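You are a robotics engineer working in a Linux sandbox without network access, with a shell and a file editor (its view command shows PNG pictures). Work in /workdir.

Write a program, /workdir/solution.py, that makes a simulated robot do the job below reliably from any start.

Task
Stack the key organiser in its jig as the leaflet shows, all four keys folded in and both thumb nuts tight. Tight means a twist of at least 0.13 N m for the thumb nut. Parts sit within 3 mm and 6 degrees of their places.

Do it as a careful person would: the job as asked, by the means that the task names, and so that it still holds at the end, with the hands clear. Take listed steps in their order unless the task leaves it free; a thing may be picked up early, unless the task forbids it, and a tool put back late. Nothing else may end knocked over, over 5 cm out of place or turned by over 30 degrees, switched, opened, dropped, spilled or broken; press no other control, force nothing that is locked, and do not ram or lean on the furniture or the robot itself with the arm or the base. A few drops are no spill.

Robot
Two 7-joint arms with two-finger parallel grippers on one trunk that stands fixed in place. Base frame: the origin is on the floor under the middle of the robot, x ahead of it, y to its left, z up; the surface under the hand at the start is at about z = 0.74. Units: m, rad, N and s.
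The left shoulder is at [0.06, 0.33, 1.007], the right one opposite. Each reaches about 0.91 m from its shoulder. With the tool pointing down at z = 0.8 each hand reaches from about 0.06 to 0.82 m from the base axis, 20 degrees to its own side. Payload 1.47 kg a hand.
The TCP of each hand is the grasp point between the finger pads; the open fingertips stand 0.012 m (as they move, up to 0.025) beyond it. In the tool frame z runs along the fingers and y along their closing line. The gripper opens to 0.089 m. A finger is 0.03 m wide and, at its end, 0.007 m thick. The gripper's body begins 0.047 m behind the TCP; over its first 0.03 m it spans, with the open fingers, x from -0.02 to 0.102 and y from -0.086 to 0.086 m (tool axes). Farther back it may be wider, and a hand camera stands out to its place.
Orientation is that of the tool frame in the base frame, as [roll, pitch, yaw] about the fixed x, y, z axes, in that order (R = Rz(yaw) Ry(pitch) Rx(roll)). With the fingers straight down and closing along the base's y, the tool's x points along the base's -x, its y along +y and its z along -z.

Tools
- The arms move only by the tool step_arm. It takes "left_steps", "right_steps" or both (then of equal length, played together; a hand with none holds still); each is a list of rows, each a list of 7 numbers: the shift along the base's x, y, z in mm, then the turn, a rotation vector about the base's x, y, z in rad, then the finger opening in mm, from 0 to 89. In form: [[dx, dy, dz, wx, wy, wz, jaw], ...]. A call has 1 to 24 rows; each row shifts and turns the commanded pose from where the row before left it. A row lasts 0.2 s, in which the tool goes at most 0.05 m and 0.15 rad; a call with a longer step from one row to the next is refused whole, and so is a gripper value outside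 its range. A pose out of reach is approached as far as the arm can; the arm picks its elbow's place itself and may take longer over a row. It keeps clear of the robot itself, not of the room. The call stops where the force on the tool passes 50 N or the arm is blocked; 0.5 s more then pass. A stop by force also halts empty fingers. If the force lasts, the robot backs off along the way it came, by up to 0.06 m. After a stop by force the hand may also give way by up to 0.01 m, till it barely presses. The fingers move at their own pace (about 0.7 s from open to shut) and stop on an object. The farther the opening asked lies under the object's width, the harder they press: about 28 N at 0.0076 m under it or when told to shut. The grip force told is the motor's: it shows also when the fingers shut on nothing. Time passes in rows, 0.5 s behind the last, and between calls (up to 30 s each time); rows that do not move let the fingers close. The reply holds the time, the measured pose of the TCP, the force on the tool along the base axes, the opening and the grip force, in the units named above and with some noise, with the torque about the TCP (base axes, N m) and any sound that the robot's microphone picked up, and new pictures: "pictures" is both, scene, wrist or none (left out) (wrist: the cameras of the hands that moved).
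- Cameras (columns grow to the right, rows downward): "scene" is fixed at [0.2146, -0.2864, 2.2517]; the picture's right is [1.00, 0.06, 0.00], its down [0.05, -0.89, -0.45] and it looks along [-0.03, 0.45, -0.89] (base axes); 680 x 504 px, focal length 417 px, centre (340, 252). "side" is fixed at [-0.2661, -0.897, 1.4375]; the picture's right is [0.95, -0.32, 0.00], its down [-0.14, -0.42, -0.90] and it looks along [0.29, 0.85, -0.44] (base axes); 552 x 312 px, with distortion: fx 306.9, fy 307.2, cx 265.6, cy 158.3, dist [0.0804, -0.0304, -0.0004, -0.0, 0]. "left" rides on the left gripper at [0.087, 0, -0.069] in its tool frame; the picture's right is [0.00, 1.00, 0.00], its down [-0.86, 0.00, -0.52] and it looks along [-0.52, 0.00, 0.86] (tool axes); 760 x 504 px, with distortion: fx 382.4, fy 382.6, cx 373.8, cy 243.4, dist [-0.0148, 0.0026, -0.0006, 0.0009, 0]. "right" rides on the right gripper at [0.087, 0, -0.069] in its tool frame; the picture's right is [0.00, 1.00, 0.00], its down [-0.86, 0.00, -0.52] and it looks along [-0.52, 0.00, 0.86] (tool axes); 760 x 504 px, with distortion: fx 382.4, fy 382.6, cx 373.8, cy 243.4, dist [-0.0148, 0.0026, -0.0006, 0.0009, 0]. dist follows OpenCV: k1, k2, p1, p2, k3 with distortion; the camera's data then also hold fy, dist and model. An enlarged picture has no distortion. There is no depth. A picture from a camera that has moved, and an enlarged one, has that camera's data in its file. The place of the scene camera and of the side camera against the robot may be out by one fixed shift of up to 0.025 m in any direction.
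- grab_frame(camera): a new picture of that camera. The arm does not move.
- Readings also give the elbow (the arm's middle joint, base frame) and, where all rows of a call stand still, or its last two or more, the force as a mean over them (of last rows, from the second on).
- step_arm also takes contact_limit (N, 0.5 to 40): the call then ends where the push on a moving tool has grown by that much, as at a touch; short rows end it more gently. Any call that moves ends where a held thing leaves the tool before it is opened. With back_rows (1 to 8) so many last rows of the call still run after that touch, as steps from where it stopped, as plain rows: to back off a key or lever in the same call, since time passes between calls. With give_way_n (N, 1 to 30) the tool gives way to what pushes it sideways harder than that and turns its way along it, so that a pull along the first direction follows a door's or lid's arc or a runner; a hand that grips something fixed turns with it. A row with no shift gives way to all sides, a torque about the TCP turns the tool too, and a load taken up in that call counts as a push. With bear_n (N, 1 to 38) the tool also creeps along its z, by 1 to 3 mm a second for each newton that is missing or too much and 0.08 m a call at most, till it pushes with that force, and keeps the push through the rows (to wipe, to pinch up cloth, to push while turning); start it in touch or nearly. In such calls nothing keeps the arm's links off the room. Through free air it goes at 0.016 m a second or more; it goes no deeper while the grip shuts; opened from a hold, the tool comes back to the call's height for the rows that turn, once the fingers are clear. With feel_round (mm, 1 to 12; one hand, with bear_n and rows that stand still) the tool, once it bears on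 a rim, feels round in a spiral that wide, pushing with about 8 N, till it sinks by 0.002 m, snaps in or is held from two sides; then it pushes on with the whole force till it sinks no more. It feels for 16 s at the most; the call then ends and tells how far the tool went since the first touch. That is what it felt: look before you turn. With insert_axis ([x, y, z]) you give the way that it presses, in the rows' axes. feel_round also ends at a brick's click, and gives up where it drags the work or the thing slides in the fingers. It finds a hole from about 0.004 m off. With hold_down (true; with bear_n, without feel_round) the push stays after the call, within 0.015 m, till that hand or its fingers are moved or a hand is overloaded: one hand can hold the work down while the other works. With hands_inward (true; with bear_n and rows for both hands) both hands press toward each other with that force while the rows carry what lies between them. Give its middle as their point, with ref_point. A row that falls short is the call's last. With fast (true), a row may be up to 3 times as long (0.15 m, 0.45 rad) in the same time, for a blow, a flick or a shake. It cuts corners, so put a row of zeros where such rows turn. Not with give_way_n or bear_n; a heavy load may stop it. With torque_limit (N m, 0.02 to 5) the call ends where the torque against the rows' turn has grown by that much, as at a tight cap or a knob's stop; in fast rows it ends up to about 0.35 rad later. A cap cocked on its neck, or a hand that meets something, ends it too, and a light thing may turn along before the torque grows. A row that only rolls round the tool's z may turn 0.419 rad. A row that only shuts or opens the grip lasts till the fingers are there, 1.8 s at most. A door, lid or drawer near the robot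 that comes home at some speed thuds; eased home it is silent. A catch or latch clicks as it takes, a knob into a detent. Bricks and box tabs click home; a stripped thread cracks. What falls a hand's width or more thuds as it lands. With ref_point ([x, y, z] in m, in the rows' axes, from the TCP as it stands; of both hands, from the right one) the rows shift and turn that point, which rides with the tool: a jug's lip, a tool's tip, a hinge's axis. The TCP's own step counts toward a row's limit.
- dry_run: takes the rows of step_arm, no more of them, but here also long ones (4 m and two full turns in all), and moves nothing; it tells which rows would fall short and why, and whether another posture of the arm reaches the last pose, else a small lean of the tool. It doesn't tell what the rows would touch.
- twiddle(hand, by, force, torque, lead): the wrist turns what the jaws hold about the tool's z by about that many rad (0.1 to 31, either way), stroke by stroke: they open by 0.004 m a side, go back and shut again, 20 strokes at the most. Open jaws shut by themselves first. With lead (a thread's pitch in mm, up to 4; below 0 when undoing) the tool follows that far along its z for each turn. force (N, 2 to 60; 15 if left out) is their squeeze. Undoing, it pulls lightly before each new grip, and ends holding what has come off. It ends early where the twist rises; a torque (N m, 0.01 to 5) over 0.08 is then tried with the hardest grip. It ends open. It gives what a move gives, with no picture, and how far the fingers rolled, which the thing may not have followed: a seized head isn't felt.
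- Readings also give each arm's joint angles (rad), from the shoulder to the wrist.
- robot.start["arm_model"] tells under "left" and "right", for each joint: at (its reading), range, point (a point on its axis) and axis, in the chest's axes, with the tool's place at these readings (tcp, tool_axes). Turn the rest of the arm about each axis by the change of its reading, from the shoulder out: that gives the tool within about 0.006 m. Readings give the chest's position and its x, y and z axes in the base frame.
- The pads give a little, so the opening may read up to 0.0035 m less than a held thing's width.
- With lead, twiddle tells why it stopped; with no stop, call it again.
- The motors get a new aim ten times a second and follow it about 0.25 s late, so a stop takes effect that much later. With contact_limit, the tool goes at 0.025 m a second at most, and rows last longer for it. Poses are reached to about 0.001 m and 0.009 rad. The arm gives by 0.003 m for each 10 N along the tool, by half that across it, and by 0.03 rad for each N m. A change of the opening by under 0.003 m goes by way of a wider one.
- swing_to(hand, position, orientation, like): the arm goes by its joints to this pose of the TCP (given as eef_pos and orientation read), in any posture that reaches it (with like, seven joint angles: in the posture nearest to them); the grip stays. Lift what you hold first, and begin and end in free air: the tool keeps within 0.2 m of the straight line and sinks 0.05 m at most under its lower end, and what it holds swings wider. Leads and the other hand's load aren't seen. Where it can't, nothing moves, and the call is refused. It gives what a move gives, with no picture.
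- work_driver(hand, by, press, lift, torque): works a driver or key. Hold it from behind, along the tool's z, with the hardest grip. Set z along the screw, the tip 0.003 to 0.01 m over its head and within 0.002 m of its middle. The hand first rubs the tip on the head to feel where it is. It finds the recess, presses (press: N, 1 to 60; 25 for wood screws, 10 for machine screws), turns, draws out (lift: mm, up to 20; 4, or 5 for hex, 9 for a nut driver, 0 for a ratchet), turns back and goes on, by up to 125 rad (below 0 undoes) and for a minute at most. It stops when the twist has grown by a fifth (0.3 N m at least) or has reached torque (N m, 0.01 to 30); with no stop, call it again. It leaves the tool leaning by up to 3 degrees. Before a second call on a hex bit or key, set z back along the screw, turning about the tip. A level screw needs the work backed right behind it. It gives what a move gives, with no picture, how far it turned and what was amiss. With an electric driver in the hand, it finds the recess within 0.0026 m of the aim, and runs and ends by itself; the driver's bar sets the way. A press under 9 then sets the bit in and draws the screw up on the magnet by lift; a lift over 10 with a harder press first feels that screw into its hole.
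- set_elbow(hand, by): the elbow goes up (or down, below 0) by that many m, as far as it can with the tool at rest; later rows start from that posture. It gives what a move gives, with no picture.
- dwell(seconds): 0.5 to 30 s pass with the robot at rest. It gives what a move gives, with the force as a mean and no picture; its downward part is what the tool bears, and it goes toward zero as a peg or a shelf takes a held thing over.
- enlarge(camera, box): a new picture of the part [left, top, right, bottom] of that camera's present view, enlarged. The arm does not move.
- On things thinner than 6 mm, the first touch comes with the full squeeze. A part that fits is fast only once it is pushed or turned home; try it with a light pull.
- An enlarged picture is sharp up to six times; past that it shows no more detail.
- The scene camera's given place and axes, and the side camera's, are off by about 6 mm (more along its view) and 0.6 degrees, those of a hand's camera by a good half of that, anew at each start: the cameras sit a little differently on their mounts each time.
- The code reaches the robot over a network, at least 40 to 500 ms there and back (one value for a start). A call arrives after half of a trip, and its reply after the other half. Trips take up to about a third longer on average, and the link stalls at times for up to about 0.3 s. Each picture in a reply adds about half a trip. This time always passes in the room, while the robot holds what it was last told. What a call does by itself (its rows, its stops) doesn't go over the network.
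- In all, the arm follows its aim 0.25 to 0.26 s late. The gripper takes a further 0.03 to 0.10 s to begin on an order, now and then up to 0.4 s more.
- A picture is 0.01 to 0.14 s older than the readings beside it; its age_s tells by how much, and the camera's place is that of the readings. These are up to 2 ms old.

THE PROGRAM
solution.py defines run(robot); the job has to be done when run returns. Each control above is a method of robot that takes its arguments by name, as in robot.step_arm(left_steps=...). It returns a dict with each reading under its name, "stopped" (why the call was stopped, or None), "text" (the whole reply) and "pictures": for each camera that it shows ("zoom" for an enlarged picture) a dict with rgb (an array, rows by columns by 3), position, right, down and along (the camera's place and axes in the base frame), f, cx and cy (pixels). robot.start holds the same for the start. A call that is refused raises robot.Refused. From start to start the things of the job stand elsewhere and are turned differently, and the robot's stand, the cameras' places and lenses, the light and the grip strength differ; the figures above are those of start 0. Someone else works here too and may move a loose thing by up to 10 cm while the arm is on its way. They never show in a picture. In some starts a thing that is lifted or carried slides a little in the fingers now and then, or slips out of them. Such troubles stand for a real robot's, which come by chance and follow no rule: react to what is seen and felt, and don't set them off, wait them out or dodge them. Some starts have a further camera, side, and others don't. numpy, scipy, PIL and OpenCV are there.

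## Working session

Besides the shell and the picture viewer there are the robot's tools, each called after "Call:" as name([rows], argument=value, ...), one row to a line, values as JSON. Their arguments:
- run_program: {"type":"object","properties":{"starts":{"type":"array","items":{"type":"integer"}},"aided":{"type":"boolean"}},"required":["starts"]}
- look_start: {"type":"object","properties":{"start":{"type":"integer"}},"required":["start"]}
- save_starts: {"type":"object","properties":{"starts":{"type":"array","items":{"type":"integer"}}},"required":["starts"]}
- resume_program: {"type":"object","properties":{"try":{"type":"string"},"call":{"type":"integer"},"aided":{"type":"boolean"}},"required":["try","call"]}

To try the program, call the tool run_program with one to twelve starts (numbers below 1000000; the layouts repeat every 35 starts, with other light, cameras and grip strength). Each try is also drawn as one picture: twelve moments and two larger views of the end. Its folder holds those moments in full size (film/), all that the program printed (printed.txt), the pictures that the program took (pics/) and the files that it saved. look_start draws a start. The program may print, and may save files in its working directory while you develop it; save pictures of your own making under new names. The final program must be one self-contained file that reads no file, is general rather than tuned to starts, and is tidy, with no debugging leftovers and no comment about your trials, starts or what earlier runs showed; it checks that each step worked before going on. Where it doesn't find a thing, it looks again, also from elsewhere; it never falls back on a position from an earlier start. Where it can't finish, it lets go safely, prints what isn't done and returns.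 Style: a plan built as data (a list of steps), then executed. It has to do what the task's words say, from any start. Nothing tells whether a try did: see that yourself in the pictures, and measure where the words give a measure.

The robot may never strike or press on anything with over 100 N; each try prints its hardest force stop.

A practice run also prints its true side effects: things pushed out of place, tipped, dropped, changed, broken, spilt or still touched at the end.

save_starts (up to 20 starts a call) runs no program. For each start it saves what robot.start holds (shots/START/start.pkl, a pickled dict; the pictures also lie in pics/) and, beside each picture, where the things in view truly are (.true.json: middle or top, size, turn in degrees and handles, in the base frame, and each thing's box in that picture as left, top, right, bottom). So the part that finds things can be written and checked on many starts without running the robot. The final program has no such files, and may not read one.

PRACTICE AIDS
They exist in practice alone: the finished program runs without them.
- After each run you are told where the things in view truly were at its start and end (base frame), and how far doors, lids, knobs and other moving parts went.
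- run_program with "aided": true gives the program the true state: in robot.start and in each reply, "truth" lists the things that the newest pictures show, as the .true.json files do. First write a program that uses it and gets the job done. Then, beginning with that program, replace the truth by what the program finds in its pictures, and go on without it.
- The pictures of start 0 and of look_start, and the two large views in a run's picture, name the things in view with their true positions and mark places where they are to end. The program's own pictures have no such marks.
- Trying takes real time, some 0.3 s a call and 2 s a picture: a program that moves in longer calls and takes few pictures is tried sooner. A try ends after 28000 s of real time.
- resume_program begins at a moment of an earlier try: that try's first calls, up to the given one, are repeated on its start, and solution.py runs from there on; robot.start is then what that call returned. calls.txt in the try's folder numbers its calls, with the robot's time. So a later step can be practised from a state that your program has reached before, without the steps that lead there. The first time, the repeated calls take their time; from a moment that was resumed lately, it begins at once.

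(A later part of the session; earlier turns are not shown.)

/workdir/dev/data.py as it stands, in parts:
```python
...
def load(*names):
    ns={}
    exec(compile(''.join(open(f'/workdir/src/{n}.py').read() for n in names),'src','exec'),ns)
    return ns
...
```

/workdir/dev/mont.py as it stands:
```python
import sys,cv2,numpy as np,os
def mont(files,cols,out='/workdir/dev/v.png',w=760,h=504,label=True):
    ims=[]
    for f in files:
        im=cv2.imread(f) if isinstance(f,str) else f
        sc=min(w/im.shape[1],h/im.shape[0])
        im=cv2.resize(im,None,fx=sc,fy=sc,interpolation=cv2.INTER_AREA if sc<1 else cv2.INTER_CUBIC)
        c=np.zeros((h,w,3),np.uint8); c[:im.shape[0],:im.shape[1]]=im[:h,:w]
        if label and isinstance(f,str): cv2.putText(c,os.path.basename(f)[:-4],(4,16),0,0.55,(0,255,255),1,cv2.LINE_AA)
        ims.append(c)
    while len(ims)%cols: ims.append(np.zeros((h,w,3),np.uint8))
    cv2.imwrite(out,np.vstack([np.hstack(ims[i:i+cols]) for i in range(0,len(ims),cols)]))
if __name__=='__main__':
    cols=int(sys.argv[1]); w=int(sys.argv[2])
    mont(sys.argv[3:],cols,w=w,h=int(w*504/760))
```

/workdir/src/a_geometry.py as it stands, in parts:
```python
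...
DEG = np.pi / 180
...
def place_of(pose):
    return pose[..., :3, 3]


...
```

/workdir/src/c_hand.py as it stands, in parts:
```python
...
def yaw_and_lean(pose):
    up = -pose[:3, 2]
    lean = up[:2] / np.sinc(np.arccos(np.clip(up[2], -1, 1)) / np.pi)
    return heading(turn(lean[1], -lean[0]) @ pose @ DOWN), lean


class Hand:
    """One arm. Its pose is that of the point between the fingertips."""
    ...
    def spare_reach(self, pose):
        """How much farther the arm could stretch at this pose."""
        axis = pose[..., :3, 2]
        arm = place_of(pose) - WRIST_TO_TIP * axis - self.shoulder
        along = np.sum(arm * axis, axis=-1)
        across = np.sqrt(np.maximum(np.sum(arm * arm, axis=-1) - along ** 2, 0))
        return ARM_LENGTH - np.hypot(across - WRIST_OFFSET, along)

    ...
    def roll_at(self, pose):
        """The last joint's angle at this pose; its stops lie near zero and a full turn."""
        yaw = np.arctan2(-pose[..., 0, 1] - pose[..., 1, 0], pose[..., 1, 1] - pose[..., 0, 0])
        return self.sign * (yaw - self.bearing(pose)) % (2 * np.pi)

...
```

Call:
run_program(starts=[113,96,111,101], aided=true)

```text
start 113: the program ran to its end; ended at 1111 s after 529 calls; force stops 0; side effects: none; picture: runs/022_start113/film.png
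truly, at the start (base frame, m): red key middle [0.638, 0.165, 0.758], turned -82.0 degrees; blue key middle [0.729, 0.177, 0.758], turned -82.0 degrees; yellow key middle [0.593, 0.159, 0.758], turned -82.0 degrees; green key middle [0.684, 0.171, 0.758], turned -82.0 degrees; white spacer middle [0.672, -0.158, 0.757], turned -85.0 degrees; white spacer middle [0.677, -0.217, 0.757], turned -85.0 degrees; orange top bar middle [0.73, -0.183, 0.758], turned -85.0 degrees; thumb nut middle [0.797, -0.087, 0.745], turned -87.0 degrees; thumb nut middle [0.575, -0.152, 0.753], turned 1.0 degrees; camera middle [0.655, -0.405, 0.781], turned -90.0 degrees; ribbed beech board middle [0.665, -0.188, 0.748], turned -85.0 degrees; ribbed beech board middle [0.661, 0.168, 0.748], turned -82.0 degrees; microphone middle [0.82, -0.335, 0.82], turned -90.0 degrees; bottom bar middle [0.73, 0.015, 0.768], turned -90.0 degrees; blue plug middle [0.77, -0.502, 0.746], turned 0.0 degrees; yellow plug middle [0.84, -0.457, 0.746], turned 0.0 degrees
truly, at the end (base frame, m): red key middle [0.729, 0.044, 0.761], turned -91.0 degrees; blue key middle [0.729, -0.015, 0.761], turned 91.0 degrees; yellow key middle [0.729, 0.044, 0.769], turned -91.0 degrees; green key middle [0.647, 0.017, 0.742], turned -92.0 degrees; white spacer middle [0.729, 0.06, 0.765], turned -147.0 degrees; white spacer middle [0.73, -0.03, 0.765], turned -106.0 degrees; orange top bar middle [0.73, -0.183, 0.758], turned -85.0 degrees; thumb nut middle [0.797, -0.087, 0.745], turned -87.0 degrees; thumb nut middle [0.575, -0.152, 0.753], turned 1.0 degrees; camera middle [0.655, -0.405, 0.781], turned -90.0 degrees
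y
  631 see_held [0.8 0.  1.8] h-0 s4
  634 settle astray
  636 settle astray
  639 settle astray
  644 home_in [6.8 3.8]
  664 feel -0.3
  667 settle astray
  669 settle astray
  671 settle astray
  672 see_held [0.7 0.  1.8] h0 s4
  675 settle astray
  677 settle astray
  682 home_in [2.6 2.1]
  701 feel 0.1
  703 settle astray
  703 insert False [-1.4  2.4 19.8] F[0.2, 0.9, 0.5]
  706 settle astray
  718 set_down [643.7  -1.3 740. ] h90 s0
  733 pick r green key c2.1 direct slant4 held[-0.5  0.   1.6] gap21.8 roll119
  736 settle astray
  739 settle astray
  742 settle astray
  743 see_held [-0.3  0.   1.7] h0 s4
  746 settle astray
  748 settle astray
  750 settle astray
  755 home_in [13.3  2.9]
  776 feel 2.7
  792 feel 6.3
  796 YAW yel91
  796 feel 7.2
  796 insert True [-14.2   7.8  -0.6] F[0.1, 0.3, 1.1]
While trying to put the green key on the right post: no green key is seen on the post.
  810 settle astray
  821 settle astray
  833 settle astray
  838 find_parts [730.  15. 740.] h90 s0 | thu[ 575 -152  748] thu[797 -87 740] top[ 730 -183  756] gre[714 -53 756]
  867 settle astray
  885 approach c113.8 [712.8 -52.1 756. ] h99 s0
While trying to put the green key on the right post: there is no room for the fingers at the green key.
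  904 settle astray
  910 settle astray
  917 find_parts [730.  15. 740.] h90 s0 | thu[797 -87 740] top[ 730 -183  756] thu[ 575 -152  748] gre[713 -52 756]
  957 approach c51.5 [713.4 -52.7 756. ] h99 s0
While trying to put the green key on the right post: stopped in row 7 (right hand): the held thing left the tool; the commanded pose is now the measured one.
  999 settle astray
  1002 find_parts [730.  15. 740.] h90 s0 | thu[797 -87 740] thu[ 575 -152  748] top[ 730 -183  756] gre[678 -50 740]
  1026 settle astray
  1034 approach c5.3 [681.2 -51.5 742. ] h28 s35
  1044 pick r green key c5.3 direct slant6 held[4.3 0.  0.5] gap22.4 roll176
  1044 insert False [-21.9  49.2 -11.1] F[0.1, 0.5, -0.1]
  1062 set_down [646.2  32.3 740. ] h-90 s0
  1069 settle astray
  1071 settle astray
  1073 settle astray
  1077 settle astray
  1080 settle astray
  1082 settle astray
  1086 settle astray
  1088 settle astray
  1090 settle astray
While trying to put the green key on the right post: the green key is not in the fingers.
Not done: put the green key on the right post; fold the upper keys in; put the top bar on both posts; run a nut down the left post; run a nut down the right post; tighten the right nut; tighten the left nut.

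start 96: the program ran to its end; ended at 1044 s after 306 calls; force stops 0; side effects: none; picture: runs/022_start96/film.png
truly, at the start (base frame, m): red key middle [0.643, 0.195, 0.758], turned -93.0 degrees; blue key middle [0.734, 0.19, 0.758], turned -93.0 degrees; yellow key middle [0.597, 0.198, 0.758], turned -93.0 degrees; green key middle [0.688, 0.193, 0.758], turned -93.0 degrees; white spacer middle [0.677, -0.163, 0.757], turned -91.0 degrees; white spacer middle [0.676, -0.223, 0.757], turned -91.0 degrees; orange top bar middle [0.732, -0.194, 0.758], turned -91.0 degrees; thumb nut middle [0.88, -0.191, 0.745], turned -18.0 degrees; thumb nut middle [0.597, -0.189, 0.753], turned 165.0 degrees; ribbed beech board middle [0.666, -0.193, 0.748], turned -91.0 degrees; camera middle [0.655, -0.405, 0.781], turned -90.0 degrees
truly, at the end (base frame, m): red key middle [0.729, 0.044, 0.761], turned -91.0 degrees; blue key middle [0.73, -0.014, 0.761], turned 93.0 degrees; yellow key middle [0.729, 0.044, 0.769], turned -90.0 degrees; green key middle [0.73, -0.014, 0.769], turned 90.0 degrees; white spacer middle [0.73, -0.03, 0.765], turned -134.0 degrees; orange top bar middle [0.73, 0.015, 0.773], turned -90.0 degrees; thumb nut middle [0.73, -0.03, 0.78], turned -25.0 degrees; thumb nut middle [0.73, 0.06, 0.78], turned 161.0 degrees; camera middle [0.655, -0.405, 0.781], turned -90.0 degrees
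rect slant18 held[ 4.3  0.  -0. ] gap21.8 roll278
  363 see_held [ 4.   0.  -0.1] h-179 s18
  373 feel 7.1
  373 insert True [-0.8  0.3 -0. ] F[0.1, 0.6, 1.0]
  378 on_post [-0.8 -0.   0. ] h0 s0
  swung yellow key -1.8 agree 0.70
  swung green key 0.4 agree 0.73
  414 pick r top bar c2.8 direct slant15 held[ 4.6  0.  -1. ] gap22.0 roll102
  420 see_held [4.  0.  1.2] h0 s15
  424 jog 0.1
  424 insert True [ 0.3 -0.3  0.1] F[-0.1, 0.2, 0.6]
  429 on_post [ 0.4 -0.4  0. ] h0 s0
  450 approach c12.2 [ 593.6 -186.2  740. ] h90 s0
While trying to run a nut down the left post: the fingers met something over the thumb nut.
  491 find_parts [729.9  15.  740. ] h90 s0 | thu[ 597 -189  748] thu[ 879 -191  740]
  531 pick l thumb nut c1.5 direct slant9 held[-0.7  0.   2.7] gap16.6 roll144
  539 see_held [-0.6  0.   2.8] h180 s9
  545 YAW blu92
  545 insert True [ 0.  -0.2  4.6] F[-0.5, 0.6, -0.5]
  550 on_post [-0.  0.  4.] h0 s0
  555 straddle l [ 1.1 -0.3  4.3] s1.0
  583 twiddle 7.994  s0.7
  586 straddle l [-0.  -0.1  3.5] s1.1
  622 twiddle 7.994  s1.4
  626 straddle l [0.3 0.2 3.4] s1.0
  654 twiddle 7.994  s0.8
  657 straddle l [-0.2  0.1  3.7] s0.9
  692 twiddle 7.994  s1.4
  700 straddle l [-0.1  0.   3.4] s1.3
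  734 twiddle 5.288 the twist at the wrist rose to the torque asked for s1.4
  739 on_post [0.3 0.5 0. ] h0 s0
  739 screw True torque 0.06
  764 approach c40.8 [ 879.8 -191.1  740. ] h90 s0
  772 pick r thumb nut c40.8 direct slant31 held[-4.8  0.   7.2] gap16.9 roll149
  780 see_held [-4.3  0.   7.5] h-180 s31
  790 insert True [ 0.1 -0.2  4.8] F[1.4, 0.0, 0.3]
  795 on_post [-0.5  0.3  0. ] h0 s0
  803 straddle r [-0.2  0.   3.4] s3.2
  831 twiddle 7.994  s3.2
  831 YAW red92
  833 straddle r [-0.   0.5  3. ] s3.7
  862 twiddle 7.994  s3.4
  866 straddle r [-0.6  0.4  3.3] s3.6
  901 twiddle 7.994  s3.8
  906 straddle r [0.3 0.2 3.9] s3.8
  941 twiddle 7.994  s3.8
  946 straddle r [-0.5  0.4  3.4] s3.4
  973 twiddle 5.288 the twist at the wrist rose to the torque asked for s3.7
  978 on_post [0.3 0.  0. ] h0 s0
  978 screw True torque 0.06
  983 straddle r [-0.6  0.2  3.3] s3.7
  997 twiddle 0.716 the twist at the wrist rose to the torque asked for s3.5
  1002 on_post [0. 0. 0.] h0 s0
  1002 screw True torque 0.2
  1020 straddle l [ 0.  -0.3  3.6] s1.2
  1034 twiddle 0.89 the twist at the wrist rose to the torque asked for s1.0
  1039 on_post [-0.   0.5  0. ] h0 s0
  1039 screw True torque 0.2
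The key organiser is stacked and both nuts are tight.

start 111: the program ran to its end; ended at 1229 s after 397 calls; force stops 0; side effects: none; picture: runs/022_start111/film.png
truly, at the start (base frame, m): red key middle [0.652, 0.311, 0.758], turned -112.0 degrees; blue key middle [0.737, 0.277, 0.758], turned -112.0 degrees; yellow key middle [0.609, 0.328, 0.758], turned -112.0 degrees; green key middle [0.695, 0.294, 0.758], turned -112.0 degrees; white spacer middle [0.697, -0.054, 0.757], turned -83.0 degrees; white spacer middle [0.705, -0.114, 0.757], turned -83.0 degrees; orange top bar middle [0.757, -0.077, 0.758], turned -83.0 degrees; thumb nut middle [0.614, 0.058, 0.745], turned 1.0 degrees; thumb nut middle [0.6, -0.021, 0.748], turned -177.0 degrees; ribbed beech board middle [0.673, 0.302, 0.748], turned -112.0 degrees; bottom bar middle [0.73, 0.115, 0.768], turned -90.0 degrees
truly, at the end (base frame, m): red key middle [0.731, 0.144, 0.761], turned -88.0 degrees; blue key middle [0.731, 0.086, 0.761], turned 90.0 degrees; yellow key middle [0.73, 0.144, 0.769], turned -90.0 degrees; green key middle [0.73, 0.086, 0.769], turned 90.0 degrees; orange top bar middle [0.73, 0.115, 0.773], turned -90.0 degrees; thumb nut middle [0.73, 0.16, 0.78], turned -22.0 degrees; thumb nut middle [0.73, 0.07, 0.78], turned -154.0 degrees; camera middle [0.655, -0.305, 0.781], turned -90.0 degrees; ribbed beech board middle [0.673, 0.302, 0.748], turned -112.0 degrees
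] h90 s0 | thu[614  58 740] top[664 148 740] LY[601 -21 740]
  543 pick l top bar c0.5 direct slant0 held[-0.8  0.   0.6] gap22.0 roll107
  550 see_held [-0.8  0.   0.6] h180 s0
  559 home_in [0.3 0.5]
  562 jog -0.2
  562 insert True [-0.6  1.  -0.2] F[0.0, 0.9, 0.5]
  567 on_post [-0.8  0.8  0. ] h-0 s0
  588 pick l thumb nut c0.0 direct slant0 held[-0.6  0.   1.9] gap16.8 roll176
  595 see_held [-0.  0.  2.] h180 s0
  599 insert True [0.4 0.4 4.4] F[-0.5, -0.1, 1.0]
  605 on_post [ 0.4 -0.   4. ] h-0 s7
  610 straddle l [-0.1  0.2  4.2] s0.1
  639 twiddle 7.994  s0.2
  642 straddle l [-0.4  0.2  4. ] s0.2
  678 twiddle 7.994  s1.2
  682 straddle l [-0.3 -0.3  3.9] s0.5
  710 twiddle 7.994  s0.4
  717 straddle l [0.1 0.4 4.3] s0.1
  753 twiddle 7.994  s0.4
  756 straddle l [0. 0. 4.] s0.2
  790 twiddle 5.306 the twist at the wrist rose to the torque asked for s0.2
  794 on_post [-0.5  0.2  0. ] h-0 s0
  794 screw True torque 0.06
  808 approach c12.3 [600.6 -22.  740. ] h94 s0
  815 pick l thumb nut c12.3 VIA slant21 held[-2.7  0.   6.4] gap16.8 roll127
  846 settle astray
  853 settle astray
  861 find_parts [730.2 115.1 740. ] h90 s0 | thu[658  59 740]
  861 set_down [661.2  68.2 740. ] h70 s0
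  890 settle astray
While trying to run a nut down the right post: the thumb nut is not where it was seen.
  928 find_parts [730.2 115.1 740. ] h90 s0 | thu[651 150 740]
  965 pick l thumb nut c0.3 direct slant4 held[-0.1  0.   2.8] gap16.9 roll177
  972 see_held [-0.   0.   2.8] h180 s4
  976 insert True [-0.5 -0.3  4.3] F[0.4, -0.4, -0.7]
  980 on_post [0.4 0.4 2. ] h-0 s10
  992 straddle l [-0.4 -0.1  3.9] s0.7
  1020 twiddle 7.994  s0.4
  1022 straddle l [-0.2  0.2  4.4] s0.5
  1057 twiddle 7.994  s0.6
  1060 straddle l [-0.2  0.   3.3] s0.5
  1088 twiddle 7.994  s0.8
  1097 home_in [-0.5  0.5]
  1097 straddle l [-0.5 -0.5  4.4] s0.6
  1133 twiddle 7.994  s0.5
  1135 straddle l [0.5 0.2 3.5] s0.4
  1168 twiddle 5.306 the twist at the wrist rose to the torque asked for s0.4
  1173 on_post [ 0.5 -0.3  0. ] h-0 s0
  1173 screw True torque 0.06
  1179 straddle l [-0.4  0.2  4.4] s0.3
  1193 twiddle 0.716 the twist at the wrist rose to the torque asked for s0.4
  1198 on_post [-0.5  0.3  0. ] h-0 s0
  1198 screw True torque 0.2
  1205 straddle l [-1.1  0.   4.2] s0.1
  1220 twiddle 1.065 the twist at the wrist rose to the torque asked for s0.0
  1224 on_post [-0.5  0.2  0. ] h-0 s0
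  1224 screw True torque 0.2
The key organiser is stacked and both nuts are tight.

start 101: the program ran to its end; ended at 829 s after 346 calls; force stops 0; side effects: none; picture: runs/022_start101/film.png
truly, at the start (base frame, m): red key middle [0.332, 0.519, 0.758], turned -47.0 degrees; blue key middle [0.399, 0.582, 0.758], turned -47.0 degrees; yellow key middle [0.298, 0.488, 0.758], turned -47.0 degrees; green key middle [0.365, 0.551, 0.758], turned -47.0 degrees; white spacer middle [0.591, 0.284, 0.757], turned -45.0 degrees; white spacer middle [0.633, 0.242, 0.757], turned -45.0 degrees; orange top bar middle [0.652, 0.303, 0.758], turned -45.0 degrees; thumb nut middle [0.695, 0.403, 0.745], turned -133.0 degrees; thumb nut middle [0.536, 0.484, 0.745], turned 34.0 degrees; ribbed beech board middle [0.349, 0.535, 0.748], turned -47.0 degrees; bottom bar middle [0.506, 0.456, 0.768], turned -45.0 degrees; ribbed beech board middle [0.605, 0.256, 0.748], turned -45.0 degrees; camera middle [0.75, 0.106, 0.781], turned -45.0 degrees; leaflet middle [0.71, 0.59, 0.873], turned -46.0 degrees
truly, at the end (base frame, m): red key middle [0.486, 0.477, 0.761], turned -42.0 degrees; blue key middle [0.527, 0.435, 0.761], turned 135.0 degrees; yellow key middle [0.485, 0.476, 0.769], turned -45.0 degrees; green key middle [0.527, 0.435, 0.769], turned 135.0 degrees; orange top bar middle [0.506, 0.455, 0.773], turned -45.0 degrees; thumb nut middle [0.474, 0.487, 0.78], turned -107.0 degrees; thumb nut middle [0.536, 0.484, 0.745], turned 34.0 degrees; bottom bar middle [0.506, 0.456, 0.768], turned -45.0 degrees; ribbed beech board middle [0.349, 0.535, 0.748], turned -47.0 degrees; ribbed beech board middle [0.605, 0.256, 0.748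], turned -45.0 degrees; leaflet middle [0.71, 0.59, 0.873], turned -46.0 degrees
.3 direct slant0 held[-1.3  0.  -1. ] gap22.0 roll95
  329 see_held [-1.9  0.  -1.1] h1 s0
  352 feel 7.3
  352 insert True [-0.6  0.9 -0.3] F[0.2, 2.9, 6.4]
  356 YAW gre135
  358 settle astray
  358 on_post [-0.8  0.8  0. ] h-0 s0
  swung yellow key -0.4 agree 0.59
  swung green key -0.1 agree 0.75
  383 pick l top bar c0.1 direct slant0 held[ 1.1  0.  -1.4] gap22.0 roll138
  390 see_held [ 1.2  0.  -1.5] h180 s0
  403 jog -0.2
  403 insert True [-0.2 -0.7 -0.2] F[0.0, 0.4, 2.2]
  408 on_post [-0.8 -0.8  0. ] h-0 s0
  423 pick l thumb nut c0.0 direct slant0 held[-0.4  0.   1. ] gap17.7 roll168
  430 see_held [-0.5  0.   1. ] h-180 s0
  435 insert True [0.1 0.4 4.8] F[-1.1, -0.5, 0.0]
  438 on_post [ 0.3 -0.3  4. ] h0 s7
  448 straddle l [0.6 0.1 3.9] s0.3
  475 twiddle 7.994  s0.1
  477 straddle l [-0.4 -0.4  3.4] s0.3
  513 twiddle 7.994  s0.5
  516 straddle l [-0.   0.2  3.6] s0.3
  545 twiddle 7.994  s0.2
  549 straddle l [-0.   0.3  4.1] s0.3
  585 twiddle 7.994  s0.3
  588 straddle l [ 0.5 -0.4  3.4] s0.1
  614 twiddle 4.747 the twist at the wrist rose to the torque asked for s0.2
  618 on_post [0.1 0.1 0. ] h0 s0
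  618 screw True torque 0.06
While trying to run a nut down the right post: the thumb nut is not where it was seen.
  649 find_parts [505.9 455.9 740. ] h135 s0 | LY[538 480 740]
While trying to run a nut down the right post: no thumb nut is seen where a hand can take it.
  664 settle astray
  675 find_parts [505.9 455.9 740. ] h135 s0 | LY[910 199 740]
While trying to run a nut down the right post: no thumb nut is seen where a hand can take it.
  705 find_parts [505.9 455.9 740. ] h135 s0 | LY[539 480 740]
While trying to run a nut down the right post: no thumb nut is seen where a hand can take it.
  731 find_parts [505.9 455.9 740. ] h135 s0 | LY[539 480 740]
While trying to run a nut down the right post: no thumb nut is seen where a hand can take it.
  755 find_parts [505.9 455.9 740. ] h135 s0 | LY[910 198 740]
While trying to run a nut down the right post: no thumb nut is seen where a hand can take it.
  776 settle astray
  786 settle astray
  793 find_parts [505.9 455.9 740. ] h135 s0 | LY[539 480 740]
While trying to run a nut down the right post: no thumb nut is seen where a hand can take it.
  818 find_parts [505.9 455.9 740. ] h135 s0 | LY[539 480 740]
While trying to run a nut down the right post: no thumb nut is seen where a hand can take it.
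Not done: run a nut down the right post; tighten the right nut; tighten the left nut.
```

```bash
cd /workdir; cat runs/022_start113/printed.txt | cut -c1-220 | head -150
```

```text
  26 settle astray
  35 settle astray
  53 settle astray
  59 settle astray
  72 settle astray
  83 find_parts [730.  15. 740.] h90 s0 | spa[ 672 -158  756] spa[ 677 -217  756] thu[797 -87 740] yel[590 174 756] thu[ 575 -152  748] blu[727 193 756] top[ 730 -183  756] gre[681 187 756] red[636 181 756]
  119 settle astray
  127 settle astray
  135 settle astray
  146 pick l red key c0.8 direct slant2 held[ 0.6  0.  -0.6] gap22.0 roll112
  150 settle astray
  154 see_held [ 0.9  0.  -0.6] h1 s2
  161 home_in [ 0.5 -0.6]
  165 insert True [-0.   0.3  0.8] F[-0.6, -0.2, 0.8]
  170 settle astray
  170 on_post [-0.4 -0.   0. ] h-0 s0
  184 approach c5.7 [727.2 192.6 756. ] h-83 s0
  192 pick l blue key c5.7 direct slant21 held[-8.1  0.  -0.2] gap21.8 roll288
  202 see_held [-8.2  0.  -0.2] h-180 s21
  212 insert True [0.1 0.1 2.4] F[-0.3, -0.8, -0.3]
  217 on_post [-0.4 -0.   0. ] h-0 s0
  239 pick r spacer c1.8 direct slant12 held[-0.1  0.  -0.7] gap19.8 roll104
  245 see_held [ 0.2  0.  -0.6] h180 s12
  251 insert True [-0.7 -0.3  3.6] F[0.6, -0.8, 0.2]
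  255 on_post [0.8 0.4 0. ] h-0 s0
  271 pick r spacer c0.8 direct slant6 held[-0.3  0.  -1.1] gap20.0 roll99
  278 see_held [ 0.  0. -1.] h180 s6
  283 insert True [0.7 0.2 2.1] F[0.6, -0.2, 3.2]
  289 on_post [0.4 0.4 0. ] h-0 s0
  swung red key -0.5 agree 0.65
  swung blue key -0.6 agree 0.74
  318 pick l yellow key c0.8 direct slant2 held[-0.2  0.  -2.2] gap22.1 roll114
  323 see_held [-0.   0.  -2.2] h-0 s2
  348 feel 15.6
  348 insert True [-0.7 -0.8 -0.1] F[0.8, -0.9, 0.4]
  351 on_post [-0.8 -0.4  0. ] h-0 s0
  370 pick l green key c3.8 direct slant18 held[4.4 0.  0. ] gap22.1 roll291
  381 see_held [ 2.5  0.  -0.7] h180 s24
  381 insert False [ 3.  -1.  23.1] F[0.1, 0.3, 0.9]
  394 set_down [644.5  -1.  740. ] h90 s0
  400 settle astray
  409 settle astray
  424 pick r green key c2.1 direct slant4 held[-0.7  0.   1.5] gap21.9 roll118
  428 settle astray
  430 settle astray
  433 settle astray
  434 see_held [-0.4  0.   1.6] h-0 s4
  436 settle astray
  440 settle astray
  443 settle astray
  448 home_in [11.3  4.7]
  467 YAW yel88
  467 feel 0.5
  470 settle astray
  473 settle astray
  475 settle astray
  477 settle astray
  478 see_held [-0.5  0.   1.6] h-0 s4
  481 settle astray
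  483 settle astray
  486 settle astray
  491 home_in [7.4 5.1]
  511 feel 0.2
  514 settle astray
  516 settle astray
  518 settle astray
  519 see_held [-0.5  0.   1.6] h-0 s4
  522 settle astray
  524 settle astray
  529 home_in [5.1 4.3]
  548 feel 0.1
  550 settle astray
  550 insert False [-4.4  4.  16.7] F[-0.4, 0.3, 0.2]
  564 set_down [645.4  -0.8 740. ] h90 s0
  578 pick r green key c2.1 direct slant4 held[0.7 0.  1.7] gap21.9 roll119
  581 settle astray
  585 settle astray
  587 settle astray
  588 see_held [0.9 0.  1.8] h0 s4
  591 settle astray
  593 settle astray
  596 settle astray
  600 home_in [11.4  3.1]
  620 feel -0.1
  623 settle astray
  626 settle astray
  628 settle astray
  630 settle astray
  631 see_held [0.8 0.  1.8] h-0 s4
  634 settle astray
  636 settle astray
  639 settle astray
  644 home_in [6.8 3.8]
  664 feel -0.3
  667 settle astray
  669 settle astray
  671 settle astray
  672 see_held [0.7 0.  1.8] h0 s4
  675 settle astray
  677 settle astray
  682 home_in [2.6 2.1]
  701 feel 0.1
  703 settle astray
  703 insert False [-1.4  2.4 19.8] F[0.2, 0.9, 0.5]
  706 settle astray
  718 set_down [643.7  -1.3 740. ] h90 s0
  733 pick r green key c2.1 direct slant4 held[-0.5  0.   1.6] gap21.8 roll119
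  736 settle astray
  739 settle astray
  742 settle astray
  743 see_held [-0.3  0.   1.7] h0 s4
  746 settle astray
  748 settle astray
  750 settle astray
  755 home_in [13.3  2.9]
  776 feel 2.7
  792 feel 6.3
  796 YAW yel91
  796 feel 7.2
  796 insert True [-14.2   7.8  -0.6] F[0.1, 0.3, 1.1]
While trying to put the green key on the right post: no green key is seen on the post.
  810 settle astray
  821 settle astray
  833 settle astray
  838 find_parts [730.  15. 740.] h90 s0 | thu[ 575 -152  748] thu[797 -87 740] top[ 730 -183  756] gre[714 -53 756]
  867 settle astray
  885 approach c113.8 [712.8 -52.1 756. ] h99 s0
While trying to put the green key on the right post: there is no room for the fingers at the green key.
  904 settle astray
  910 settle astray
  917 find_parts [730.  15. 740.] h90 s0 | thu[797 -87 740] top[ 730 -183  756] thu[ 575 -152  748] gre[713 -52 756]
  957 approach c51.5 [713.4 -52.7 756. ] h99 s0
While trying to put the green key on the right post: stopped in row 7 (right hand): the held thing left the tool; the commanded pose is now the measured one.
  999 settle astray
  1002 find_parts [730.  15. 740.] h90 s0 | thu[797 -87 740] thu[ 575 -152  748] top[ 730 -183  756] gre[678 -50 740]
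  1026 settle astray
  1034 approach c5.3 [681.2 -51.5 742. ] h28 s35
  1044 pick r green key c5.3 direct slant6 held[4.3 0.  0.5] gap22.4 roll176
  1044 insert False [-21.9  49.2 -11.1] F[0.1, 0.5, -0.1]
  1062 set_down [646.2  32.3 740. ] h-90 s0
  1069 settle astray
  1071 settle astray
  1073 settle astray
  1077 settle astray
  1080 settle astray
  1082 settle astray
  1086 settle astray
  1088 settle astray
  1090 settle astray
While trying to put the green key on the right post: the green key is not in the fingers.
```

View /workdir/runs/022_start113/film.png

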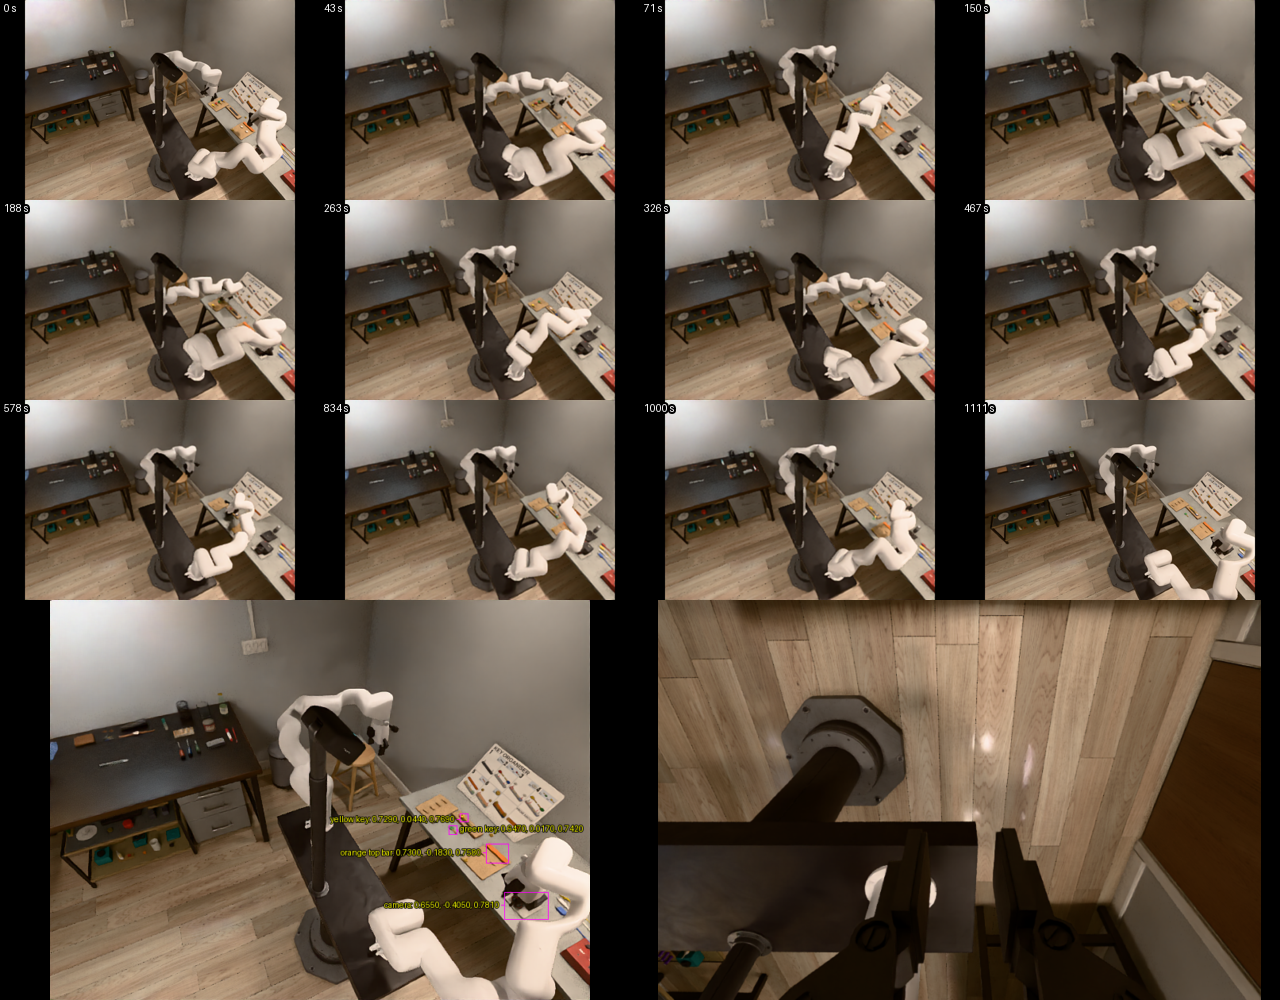

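```bash
cd /workdir/runs/022_start113; ls | head -20; ls | wc -l; sed -n 170,215p calls.txt | cut -c1-260
```

```text
calls.txt
film
film.png
log.pkl
pics
printed.txt
s00_look_from.png
s01_look_from.png
s02_look_from.png
s03_look_from.png
s04_look_from.png
s05_look_from.png
s06_look_from.png
s07_look_from.png
s08_look_from.png
s09_approach.png
s10_approach.png
s11_see_held.png
s12_on_post.png
s13_approach.png
74
170 350.6 s step_arm
171 351.4 s step_arm
172 357.0 s step_arm
173 358.9 s step_arm
174 359.7 s step_arm
175 362.5 s step_arm
176 363.3 s step_arm
177 364.8 s step_arm
178 367.0 s step_arm
179 368.1 s step_arm
180 369.5 s step_arm
181 374.9 s step_arm
182 377.1 s step_arm
183 379.0 s step_arm
184 380.4 s step_arm
185 381.2 s step_arm
186 383.6 s step_arm
187 385.0 s step_arm
188 388.2 s step_arm
189 389.7 s step_arm
190 391.4 s step_arm
191 392.4 s step_arm
192 394.5 s step_arm
193 398.9 s step_arm
194 400.3 s step_arm
195 401.6 s step_arm
196 403.0 s step_arm
197 407.6 s step_arm
198 409.1 s step_arm
199 410.7 s step_arm
200 412.1 s step_arm
201 412.9 s step_arm
202 415.6 s step_arm
203 417.2 s step_arm
204 418.0 s step_arm
205 419.6 s step_arm
206 421.8 s step_arm
207 423.0 s step_arm
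208 424.4 s step_arm
209 426.3 s step_arm
210 427.7 s step_arm
211 428.7 s step_arm
212 430.3 s step_arm
213 431.3 s step_arm
214 432.7 s step_arm
215 433.5 s step_arm
```

```bash
cd /workdir; python3 - <<'E'
import pickle,glob
f=sorted(glob.glob('shots/*/start.pkl'))[0]
s=pickle.load(open(f,'rb'))
print(s.keys())
for side in ('left','right'):
    m=s['arm_model'][side]
    print(side, m)
E
```

```text
dict_keys(['stopped', 'text', 'clock', 'left_eef_pos', 'left_orientation', 'left_wrist_force', 'left_wrist_torque', 'left_finger_gap', 'left_gripper_force', 'left_joint angles', 'left_elbow', 'right_eef_pos', 'right_orientation', 'right_wrist_force', 'right_wrist_torque', 'right_finger_gap', 'right_gripper_force', 'right_joint angles', 'right_elbow', 'chest position', 'chest axes', 'pictures', 'arm_model'])
left {'at': [0.64682, -0.37176, -0.25621, 2.03087, -0.09268, 1.47184, -2.72498], 'range': [[-3.05433, 3.05433], [-2.02458, 2.05949], [-3.05433, 3.05433], [-0.05236, 3.15905], [-3.05433, 3.05433], [-1.65806, 3.10669], [-3.05433, 3.05433]], 'point': [[0.06, 0.33, 0.0], [0.06, 0.33, 0.0], [-0.0249, 0.3942, 0.273], [0.0208, 0.3763, 0.2914], [0.3424, 0.2418, 0.3344], [0.3424, 0.2418, 0.3344], [0.4119, 0.2111, 0.2374]], 'axis': [[0.0, 0.0, -1.0], [0.6027, 0.798, 0.0], [0.2899, -0.219, -0.9317], [0.3946, 0.9142, -0.0921], [-0.91, 0.4027, 0.0988], [0.4047, 0.9145, 0.0001], [0.0, -0.0001, 1.0]], 'slides': [False, False, False, False, False, False, False], 'tcp': [0.4119, 0.2111, 0.0876], 'tool_axes': [[-1.0, 0.0, 0.0], [0.0, 1.0, 0.0001], [0.0, 0.0001, -1.0]]}
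right {'at': [0.34767, -0.04171, 0.09058, 1.99701, 0.00384, 1.18473, -2.70456], 'range': [[-3.05433, 3.05433], [-2.02458, 2.05949], [-3.05433, 3.05433], [-0.05236, 3.15905], [-3.05433, 3.05433], [-1.65806, 3.10669], [-3.05433, 3.05433]], 'point': [[0.06, -0.33, 0.0], [0.06, -0.33, 0.0], [0.0485, -0.3342, 0.2927], [0.096, -0.3119, 0.2949], [0.4099, -0.1651, 0.2382], [0.4099, -0.1651, 0.2382], [0.4789, -0.1329, 0.1413]], 'axis': [[0.0, 0.0, 1.0], [-0.3406, 0.9402, 0.0], [-0.0392, -0.0142, 0.9991], [-0.4243, 0.9055, -0.0038], [0.8399, 0.392, -0.3753], [-0.423, 0.9062, -0.0002], [0.0012, 0.0003, -1.0]], 'slides': [False, False, False, False, False, False, False], 'tcp': [0.4791, -0.1328, -0.0085], 'tool_axes': [[-1.0, 0.0003, -0.0012], [0.0003, 1.0, 0.0003], [0.0012, 0.0003, -1.0]]}
```

```bash
cd /workdir/dev; cat > t_log.py <<'E'
import sys; runs=sys.argv[1:]
from rp import *
for run in runs:
    L=pickle.load(open(f'/workdir/runs/{run}/log.pkl','rb'))
    H={s:Hand(FakeRobot,s) for s in('left','right')}
    for i,l in enumerate(L):
        h=H[l['side']]; p=l['pose']; y,le=yaw_and_lean(p)
        print(i,round(l['t']),l['tag'],l['side'][0],l['kind'],place_of(p),'yaw %.0f'%(y/DEG),'lean',le/DEG,'spare %.1f'%h.spare_reach(p),'roll %.0f'%(h.roll_at(p)/DEG),'gap %.1f'%l['gap'])
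E
python3 t_log.py 022_start113; ls ../runs/022_start113/pics | head; cat ../runs/022_start113/pics/$(ls ../runs/022_start113/pics | grep json | tail -1) | head -c 1500
```

```text
0 16 look_from l None [ 573.7  147.1 1024.8] yaw -173 lean [-30.8  -3.6] spare 231.3 roll 207 gap 89.0
1 22 look_from l None [665.7 216.2 974.4] yaw -179 lean [-31.3  -0.1] spare 205.2 roll 191 gap 89.0
2 29 look_from l None [662.8  77.1 975.8] yaw -180 lean [-31.3  -0.4] spare 159.5 roll 203 gap 89.0
3 37 look_from l None [730.7  16.7 824.1] yaw 90 lean [-6.6  3. ] spare 13.2 roll 115 gap 89.0
4 46 look_from l None [732.9  16.  825.4] yaw -90 lean [-6.5  2.8] spare 10.0 roll 295 gap 89.0
5 61 look_from r None [663.3 -84.3 976. ] yaw 180 lean [-30.9   0.4] spare 160.6 roll 202 gap 88.8
6 66 look_from r None [ 664.  -243.7  977.4] yaw 180 lean [-30.9   0.4] spare 209.0 roll 188 gap 88.8
7 74 look_from r None [730.   13.8 824.4] yaw 90 lean [-8.9 -4.3] spare 12.8 roll 297 gap 88.8
8 83 look_from r None [731.6  14.6 823.3] yaw -90 lean [-9.  -4.7] spare 12.2 roll 117 gap 88.8
9 131 approach l red key [636.2 182.4 811.4] yaw 96 lean [-0.3  2. ] spare 128.0 roll 111 gap 30.9
10 137 approach l red key [635.3 179.5 775.3] yaw 97 lean [-0.4  2. ] spare 132.4 roll 112 gap 30.9
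11 154 see_held l red key [731.1  59.5 788.4] yaw 90 lean [-0.1  2.1] spare 2.9 roll 112 gap 22.0
12 170 on_post l red key [731.7  60.9 789.8] yaw 91 lean [0. 2.] spare 2.2 roll 113 gap 31.1
13 181 approach l blue key [726.4 200.5 816.2] yaw -83 lean [  2.7 -21. ] spare 3.7 roll 288 gap 31.1
14 184 approach l blue key [726.  200.6 778.8] yaw -83 lean [  2.8 -20.9] spare 6.8 roll 288 gap 31.1
15 202 see_held l blue key [730.4 -37.3 792.6] yaw 90 lean [-1.  21.7] spare 5.9 roll 119 gap 21.8
16 217 on_post l blue key [731.  -38.4 795.7] yaw 89 lean [-0.8 21.7] spare 3.8 roll 118 gap 30.4
17 229 approach r spacer [ 672.9 -157.6  809.7] yaw -90 lean [ -0.4 -11.8] spare 98.5 roll 106 gap 28.8
18 232 approach r spacer [ 673.4 -157.1  775.6] yaw -89 lean [ -0.2 -11.8] spare 100.0 roll 104 gap 28.8
19 245 see_held r spacer [731.   60.7 790.5] yaw -150 lean [-11.   -5.9] spare 4.1 roll 180 gap 19.8
20 255 on_post r spacer [729.5  59.3 797.8] yaw -150 lean [-10.8  -5.9] spare 4.9 roll 180 gap 28.7
21 261 approach r spacer [ 679.5 -216.4  809.2] yaw -90 lean [-0.3 -5.9] spare 96.0 roll 100 gap 28.7
22 264 approach r spacer [ 676.3 -218.1  775.1] yaw -89 lean [-0.3 -5.9] spare 102.5 roll 100 gap 28.7
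23 278 see_held r spacer [730.5 -28.9 790. ] yaw -140 lean [-4.8 -3.6] spare 15.3 roll 164 gap 19.6
24 289 on_post r spacer [729.6 -29.1 795.4] yaw -140 lean [-4.4 -3.5] spare 13.8 roll 164 gap 28.6
25 295 look_from r None [729.   15.8 825.7] yaw 90 lean [-8.3 -4.7] spare 10.9 roll 297 gap 88.4
26 307 approach l yellow key [588.6 174.2 808.6] yaw 98 lean [-0.2  1.9] spare 171.2 roll 114 gap 30.4
27 310 approach l yellow key [589.6 173.7 776. ] yaw 98 lean [-0.2  1.9] spare 173.9 roll 114 gap 30.4
28 323 see_held l yellow key [729.8  58.9 788.5] yaw 90 lean [-0.1  2. ] spare 3.7 roll 112 gap 22.1
29 351 on_post l yellow key [729.1  60.4 795.8] yaw 91 lean [-1.1  2.6] spare 9.6 roll 113 gap 31.2
30 360 approach l green key [681.2 183.7 810.4] yaw -82 lean [  2.1 -18.2] spare 47.5 roll 291 gap 31.2
31 363 approach l green key [681.8 183.1 775. ] yaw -82 lean [  2.1 -18.2] spare 49.9 roll 291 gap 31.2
32 381 see_held l green key [731.  -24.8 787.9] yaw 90 lean [-1.  18.9] spare 5.4 roll 118 gap 22.1
33 413 approach r green key [643.4  -2.8 794.5] yaw -90 lean [-0.1 -4.1] spare 62.4 roll 119 gap 31.2
34 418 approach r green key [641.1  -2.6 760.7] yaw -89 lean [-0.  -4.2] spare 66.6 roll 118 gap 31.2
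35 434 see_held r green key [701.1 -24.1 800.9] yaw -90 lean [-1.4 -5.2] spare 27.6 roll 115 gap 21.9
36 478 see_held r green key [717.5 -33.9 803.3] yaw -86 lean [-2.5 -6.2] spare 22.9 roll 111 gap 21.9
37 519 see_held r green key [724.5 -37.7 788.5] yaw -91 lean [-3.3 -6.1] spare 22.4 roll 115 gap 21.9
38 567 approach r green key [645.5  -1.1 795.7] yaw -90 lean [ 0.4 -4.1] spare 57.9 roll 120 gap 31.1
39 570 approach r green key [645.6   0.4 760.6] yaw -90 lean [ 0.4 -4.1] spare 59.5 roll 120 gap 31.1
40 588 see_held r green key [712.  -32.2 796.7] yaw -91 lean [-2.2 -5.2] spare 24.5 roll 115 gap 21.9
41 631 see_held r green key [717.9 -33.8 803. ] yaw -90 lean [-2.9 -5.8] spare 23.3 roll 114 gap 21.9
42 672 see_held r green key [726.  -36.2 786.5] yaw -91 lean [-3.8 -6.3] spare 22.7 roll 115 gap 21.9
43 720 approach r green key [642.3  -1.4 795.6] yaw -91 lean [ 0.2 -3.9] spare 61.2 roll 120 gap 31.3
44 725 approach r green key [641.8  -1.9 760.6] yaw -90 lean [ 0.2 -3.8] spare 63.9 roll 120 gap 31.3
45 743 see_held r green key [710.5 -30.7 797.8] yaw -90 lean [-2.2 -4.9] spare 25.0 roll 115 gap 21.8
46 800 on_post r green key [721.6 -44.  798.5] yaw -88 lean [-3.  -6.7] spare 26.3 roll 111 gap 31.3
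47 817 look_from l None [616.2 264.4 973.9] yaw 180 lean [-30.7   0.2] spare 256.5 roll 186 gap 88.7
48 823 look_from l None [614.9 124.5 975. ] yaw -180 lean [-31.2   0.1] spare 220.5 roll 201 gap 88.7
49 835 look_from r None [614.1 -35.3 973.6] yaw 180 lean [-31.3   0.2] spare 178.8 roll 208 gap 88.8
50 838 look_from r None [ 613.5 -195.   973.5] yaw 180 lean [-31.3   0.2] spare 246.6 roll 194 gap 88.8
51 882 approach l green key [715.8 -58.7 815.5] yaw 100 lean [-3.  17.9] spare 10.2 roll 131 gap 30.8
52 885 approach l green key [711.7 -48.3 808.4] yaw 99 lean [-2.8 17.9] spare 18.1 roll 129 gap 30.8
53 894 look_from l None [705.1 166.  973. ] yaw -180 lean [-31.3   0.2] spare 157.6 roll 194 gap 88.9
54 898 look_from l None [705.   25.2 977.2] yaw -180 lean [-31.3   0.2] spare 101.2 roll 205 gap 89.0
55 912 look_from r None [ 703.6 -134.3  974. ] yaw 180 lean [-31.3   0.2] spare 148.2 roll 197 gap 88.8
56 917 look_from r None [ 704.4 -293.9  973.4] yaw 180 lean [-31.3   0.2] spare 180.8 roll 184 gap 88.8
57 952 approach r green key [713.2 -58.4 815.6] yaw -82 lean [ 1.5 -9.4] spare 21.8 roll 104 gap 30.4
58 957 approach r green key [716.3 -61.  778.6] yaw -81 lean [ 1.4 -9.2] spare 22.9 roll 103 gap 30.4
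59 980 look_from l None [664.1 213.3 973. ] yaw -180 lean [-30.9  -0.3] spare 204.6 roll 191 gap 89.0
60 985 look_from l None [665.6  74.8 975. ] yaw -180 lean [-30.9  -0.1] spare 155.5 roll 203 gap 88.3
61 995 look_from r None [664.7 -84.8 973.9] yaw 180 lean [-30.9   0.1] spare 161.0 roll 202 gap 88.8
62 1002 look_from r None [ 662.8 -243.8  975.5] yaw 180 lean [-31.1   0.1] spare 211.8 roll 188 gap 88.8
63 1028 approach r green key [671.5 -54.  796.3] yaw -143 lean [-1.7 -1.3] spare 60.4 roll 167 gap 30.5
64 1034 approach r green key [676.8 -54.3 762. ] yaw -153 lean [-5.1 -2.8] spare 75.5 roll 177 gap 30.5
65 1074 approach r green key [646.   28.8 804.1] yaw -142 lean [ 0.1 -4.8] spare 45.3 roll 174 gap 31.3
66 1083 approach r green key [646.2  26.8 802.1] yaw -138 lean [-0.1 -4.2] spare 45.7 roll 169 gap 31.3
000_left.json
000_left.png
000_right.json
000_right.png
000_scene.json
000_scene.png
000_side.json
000_side.png
008_left.json
008_left.png
{"position": [0.7105, 0.0772, 0.9001], "right": [0.6721, -0.7386, -0.0525], "down": [-0.6344, -0.6107, 0.4739], "along": [-0.3821, -0.2852, -0.879], "f": 382.4, "cx": 373.8, "cy": 243.4, "fy": 382.6, "dist": [-0.0148, 0.0026, -0.0006, 0.0009, 0], "model": "radial", "age_s": 0.027}
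```

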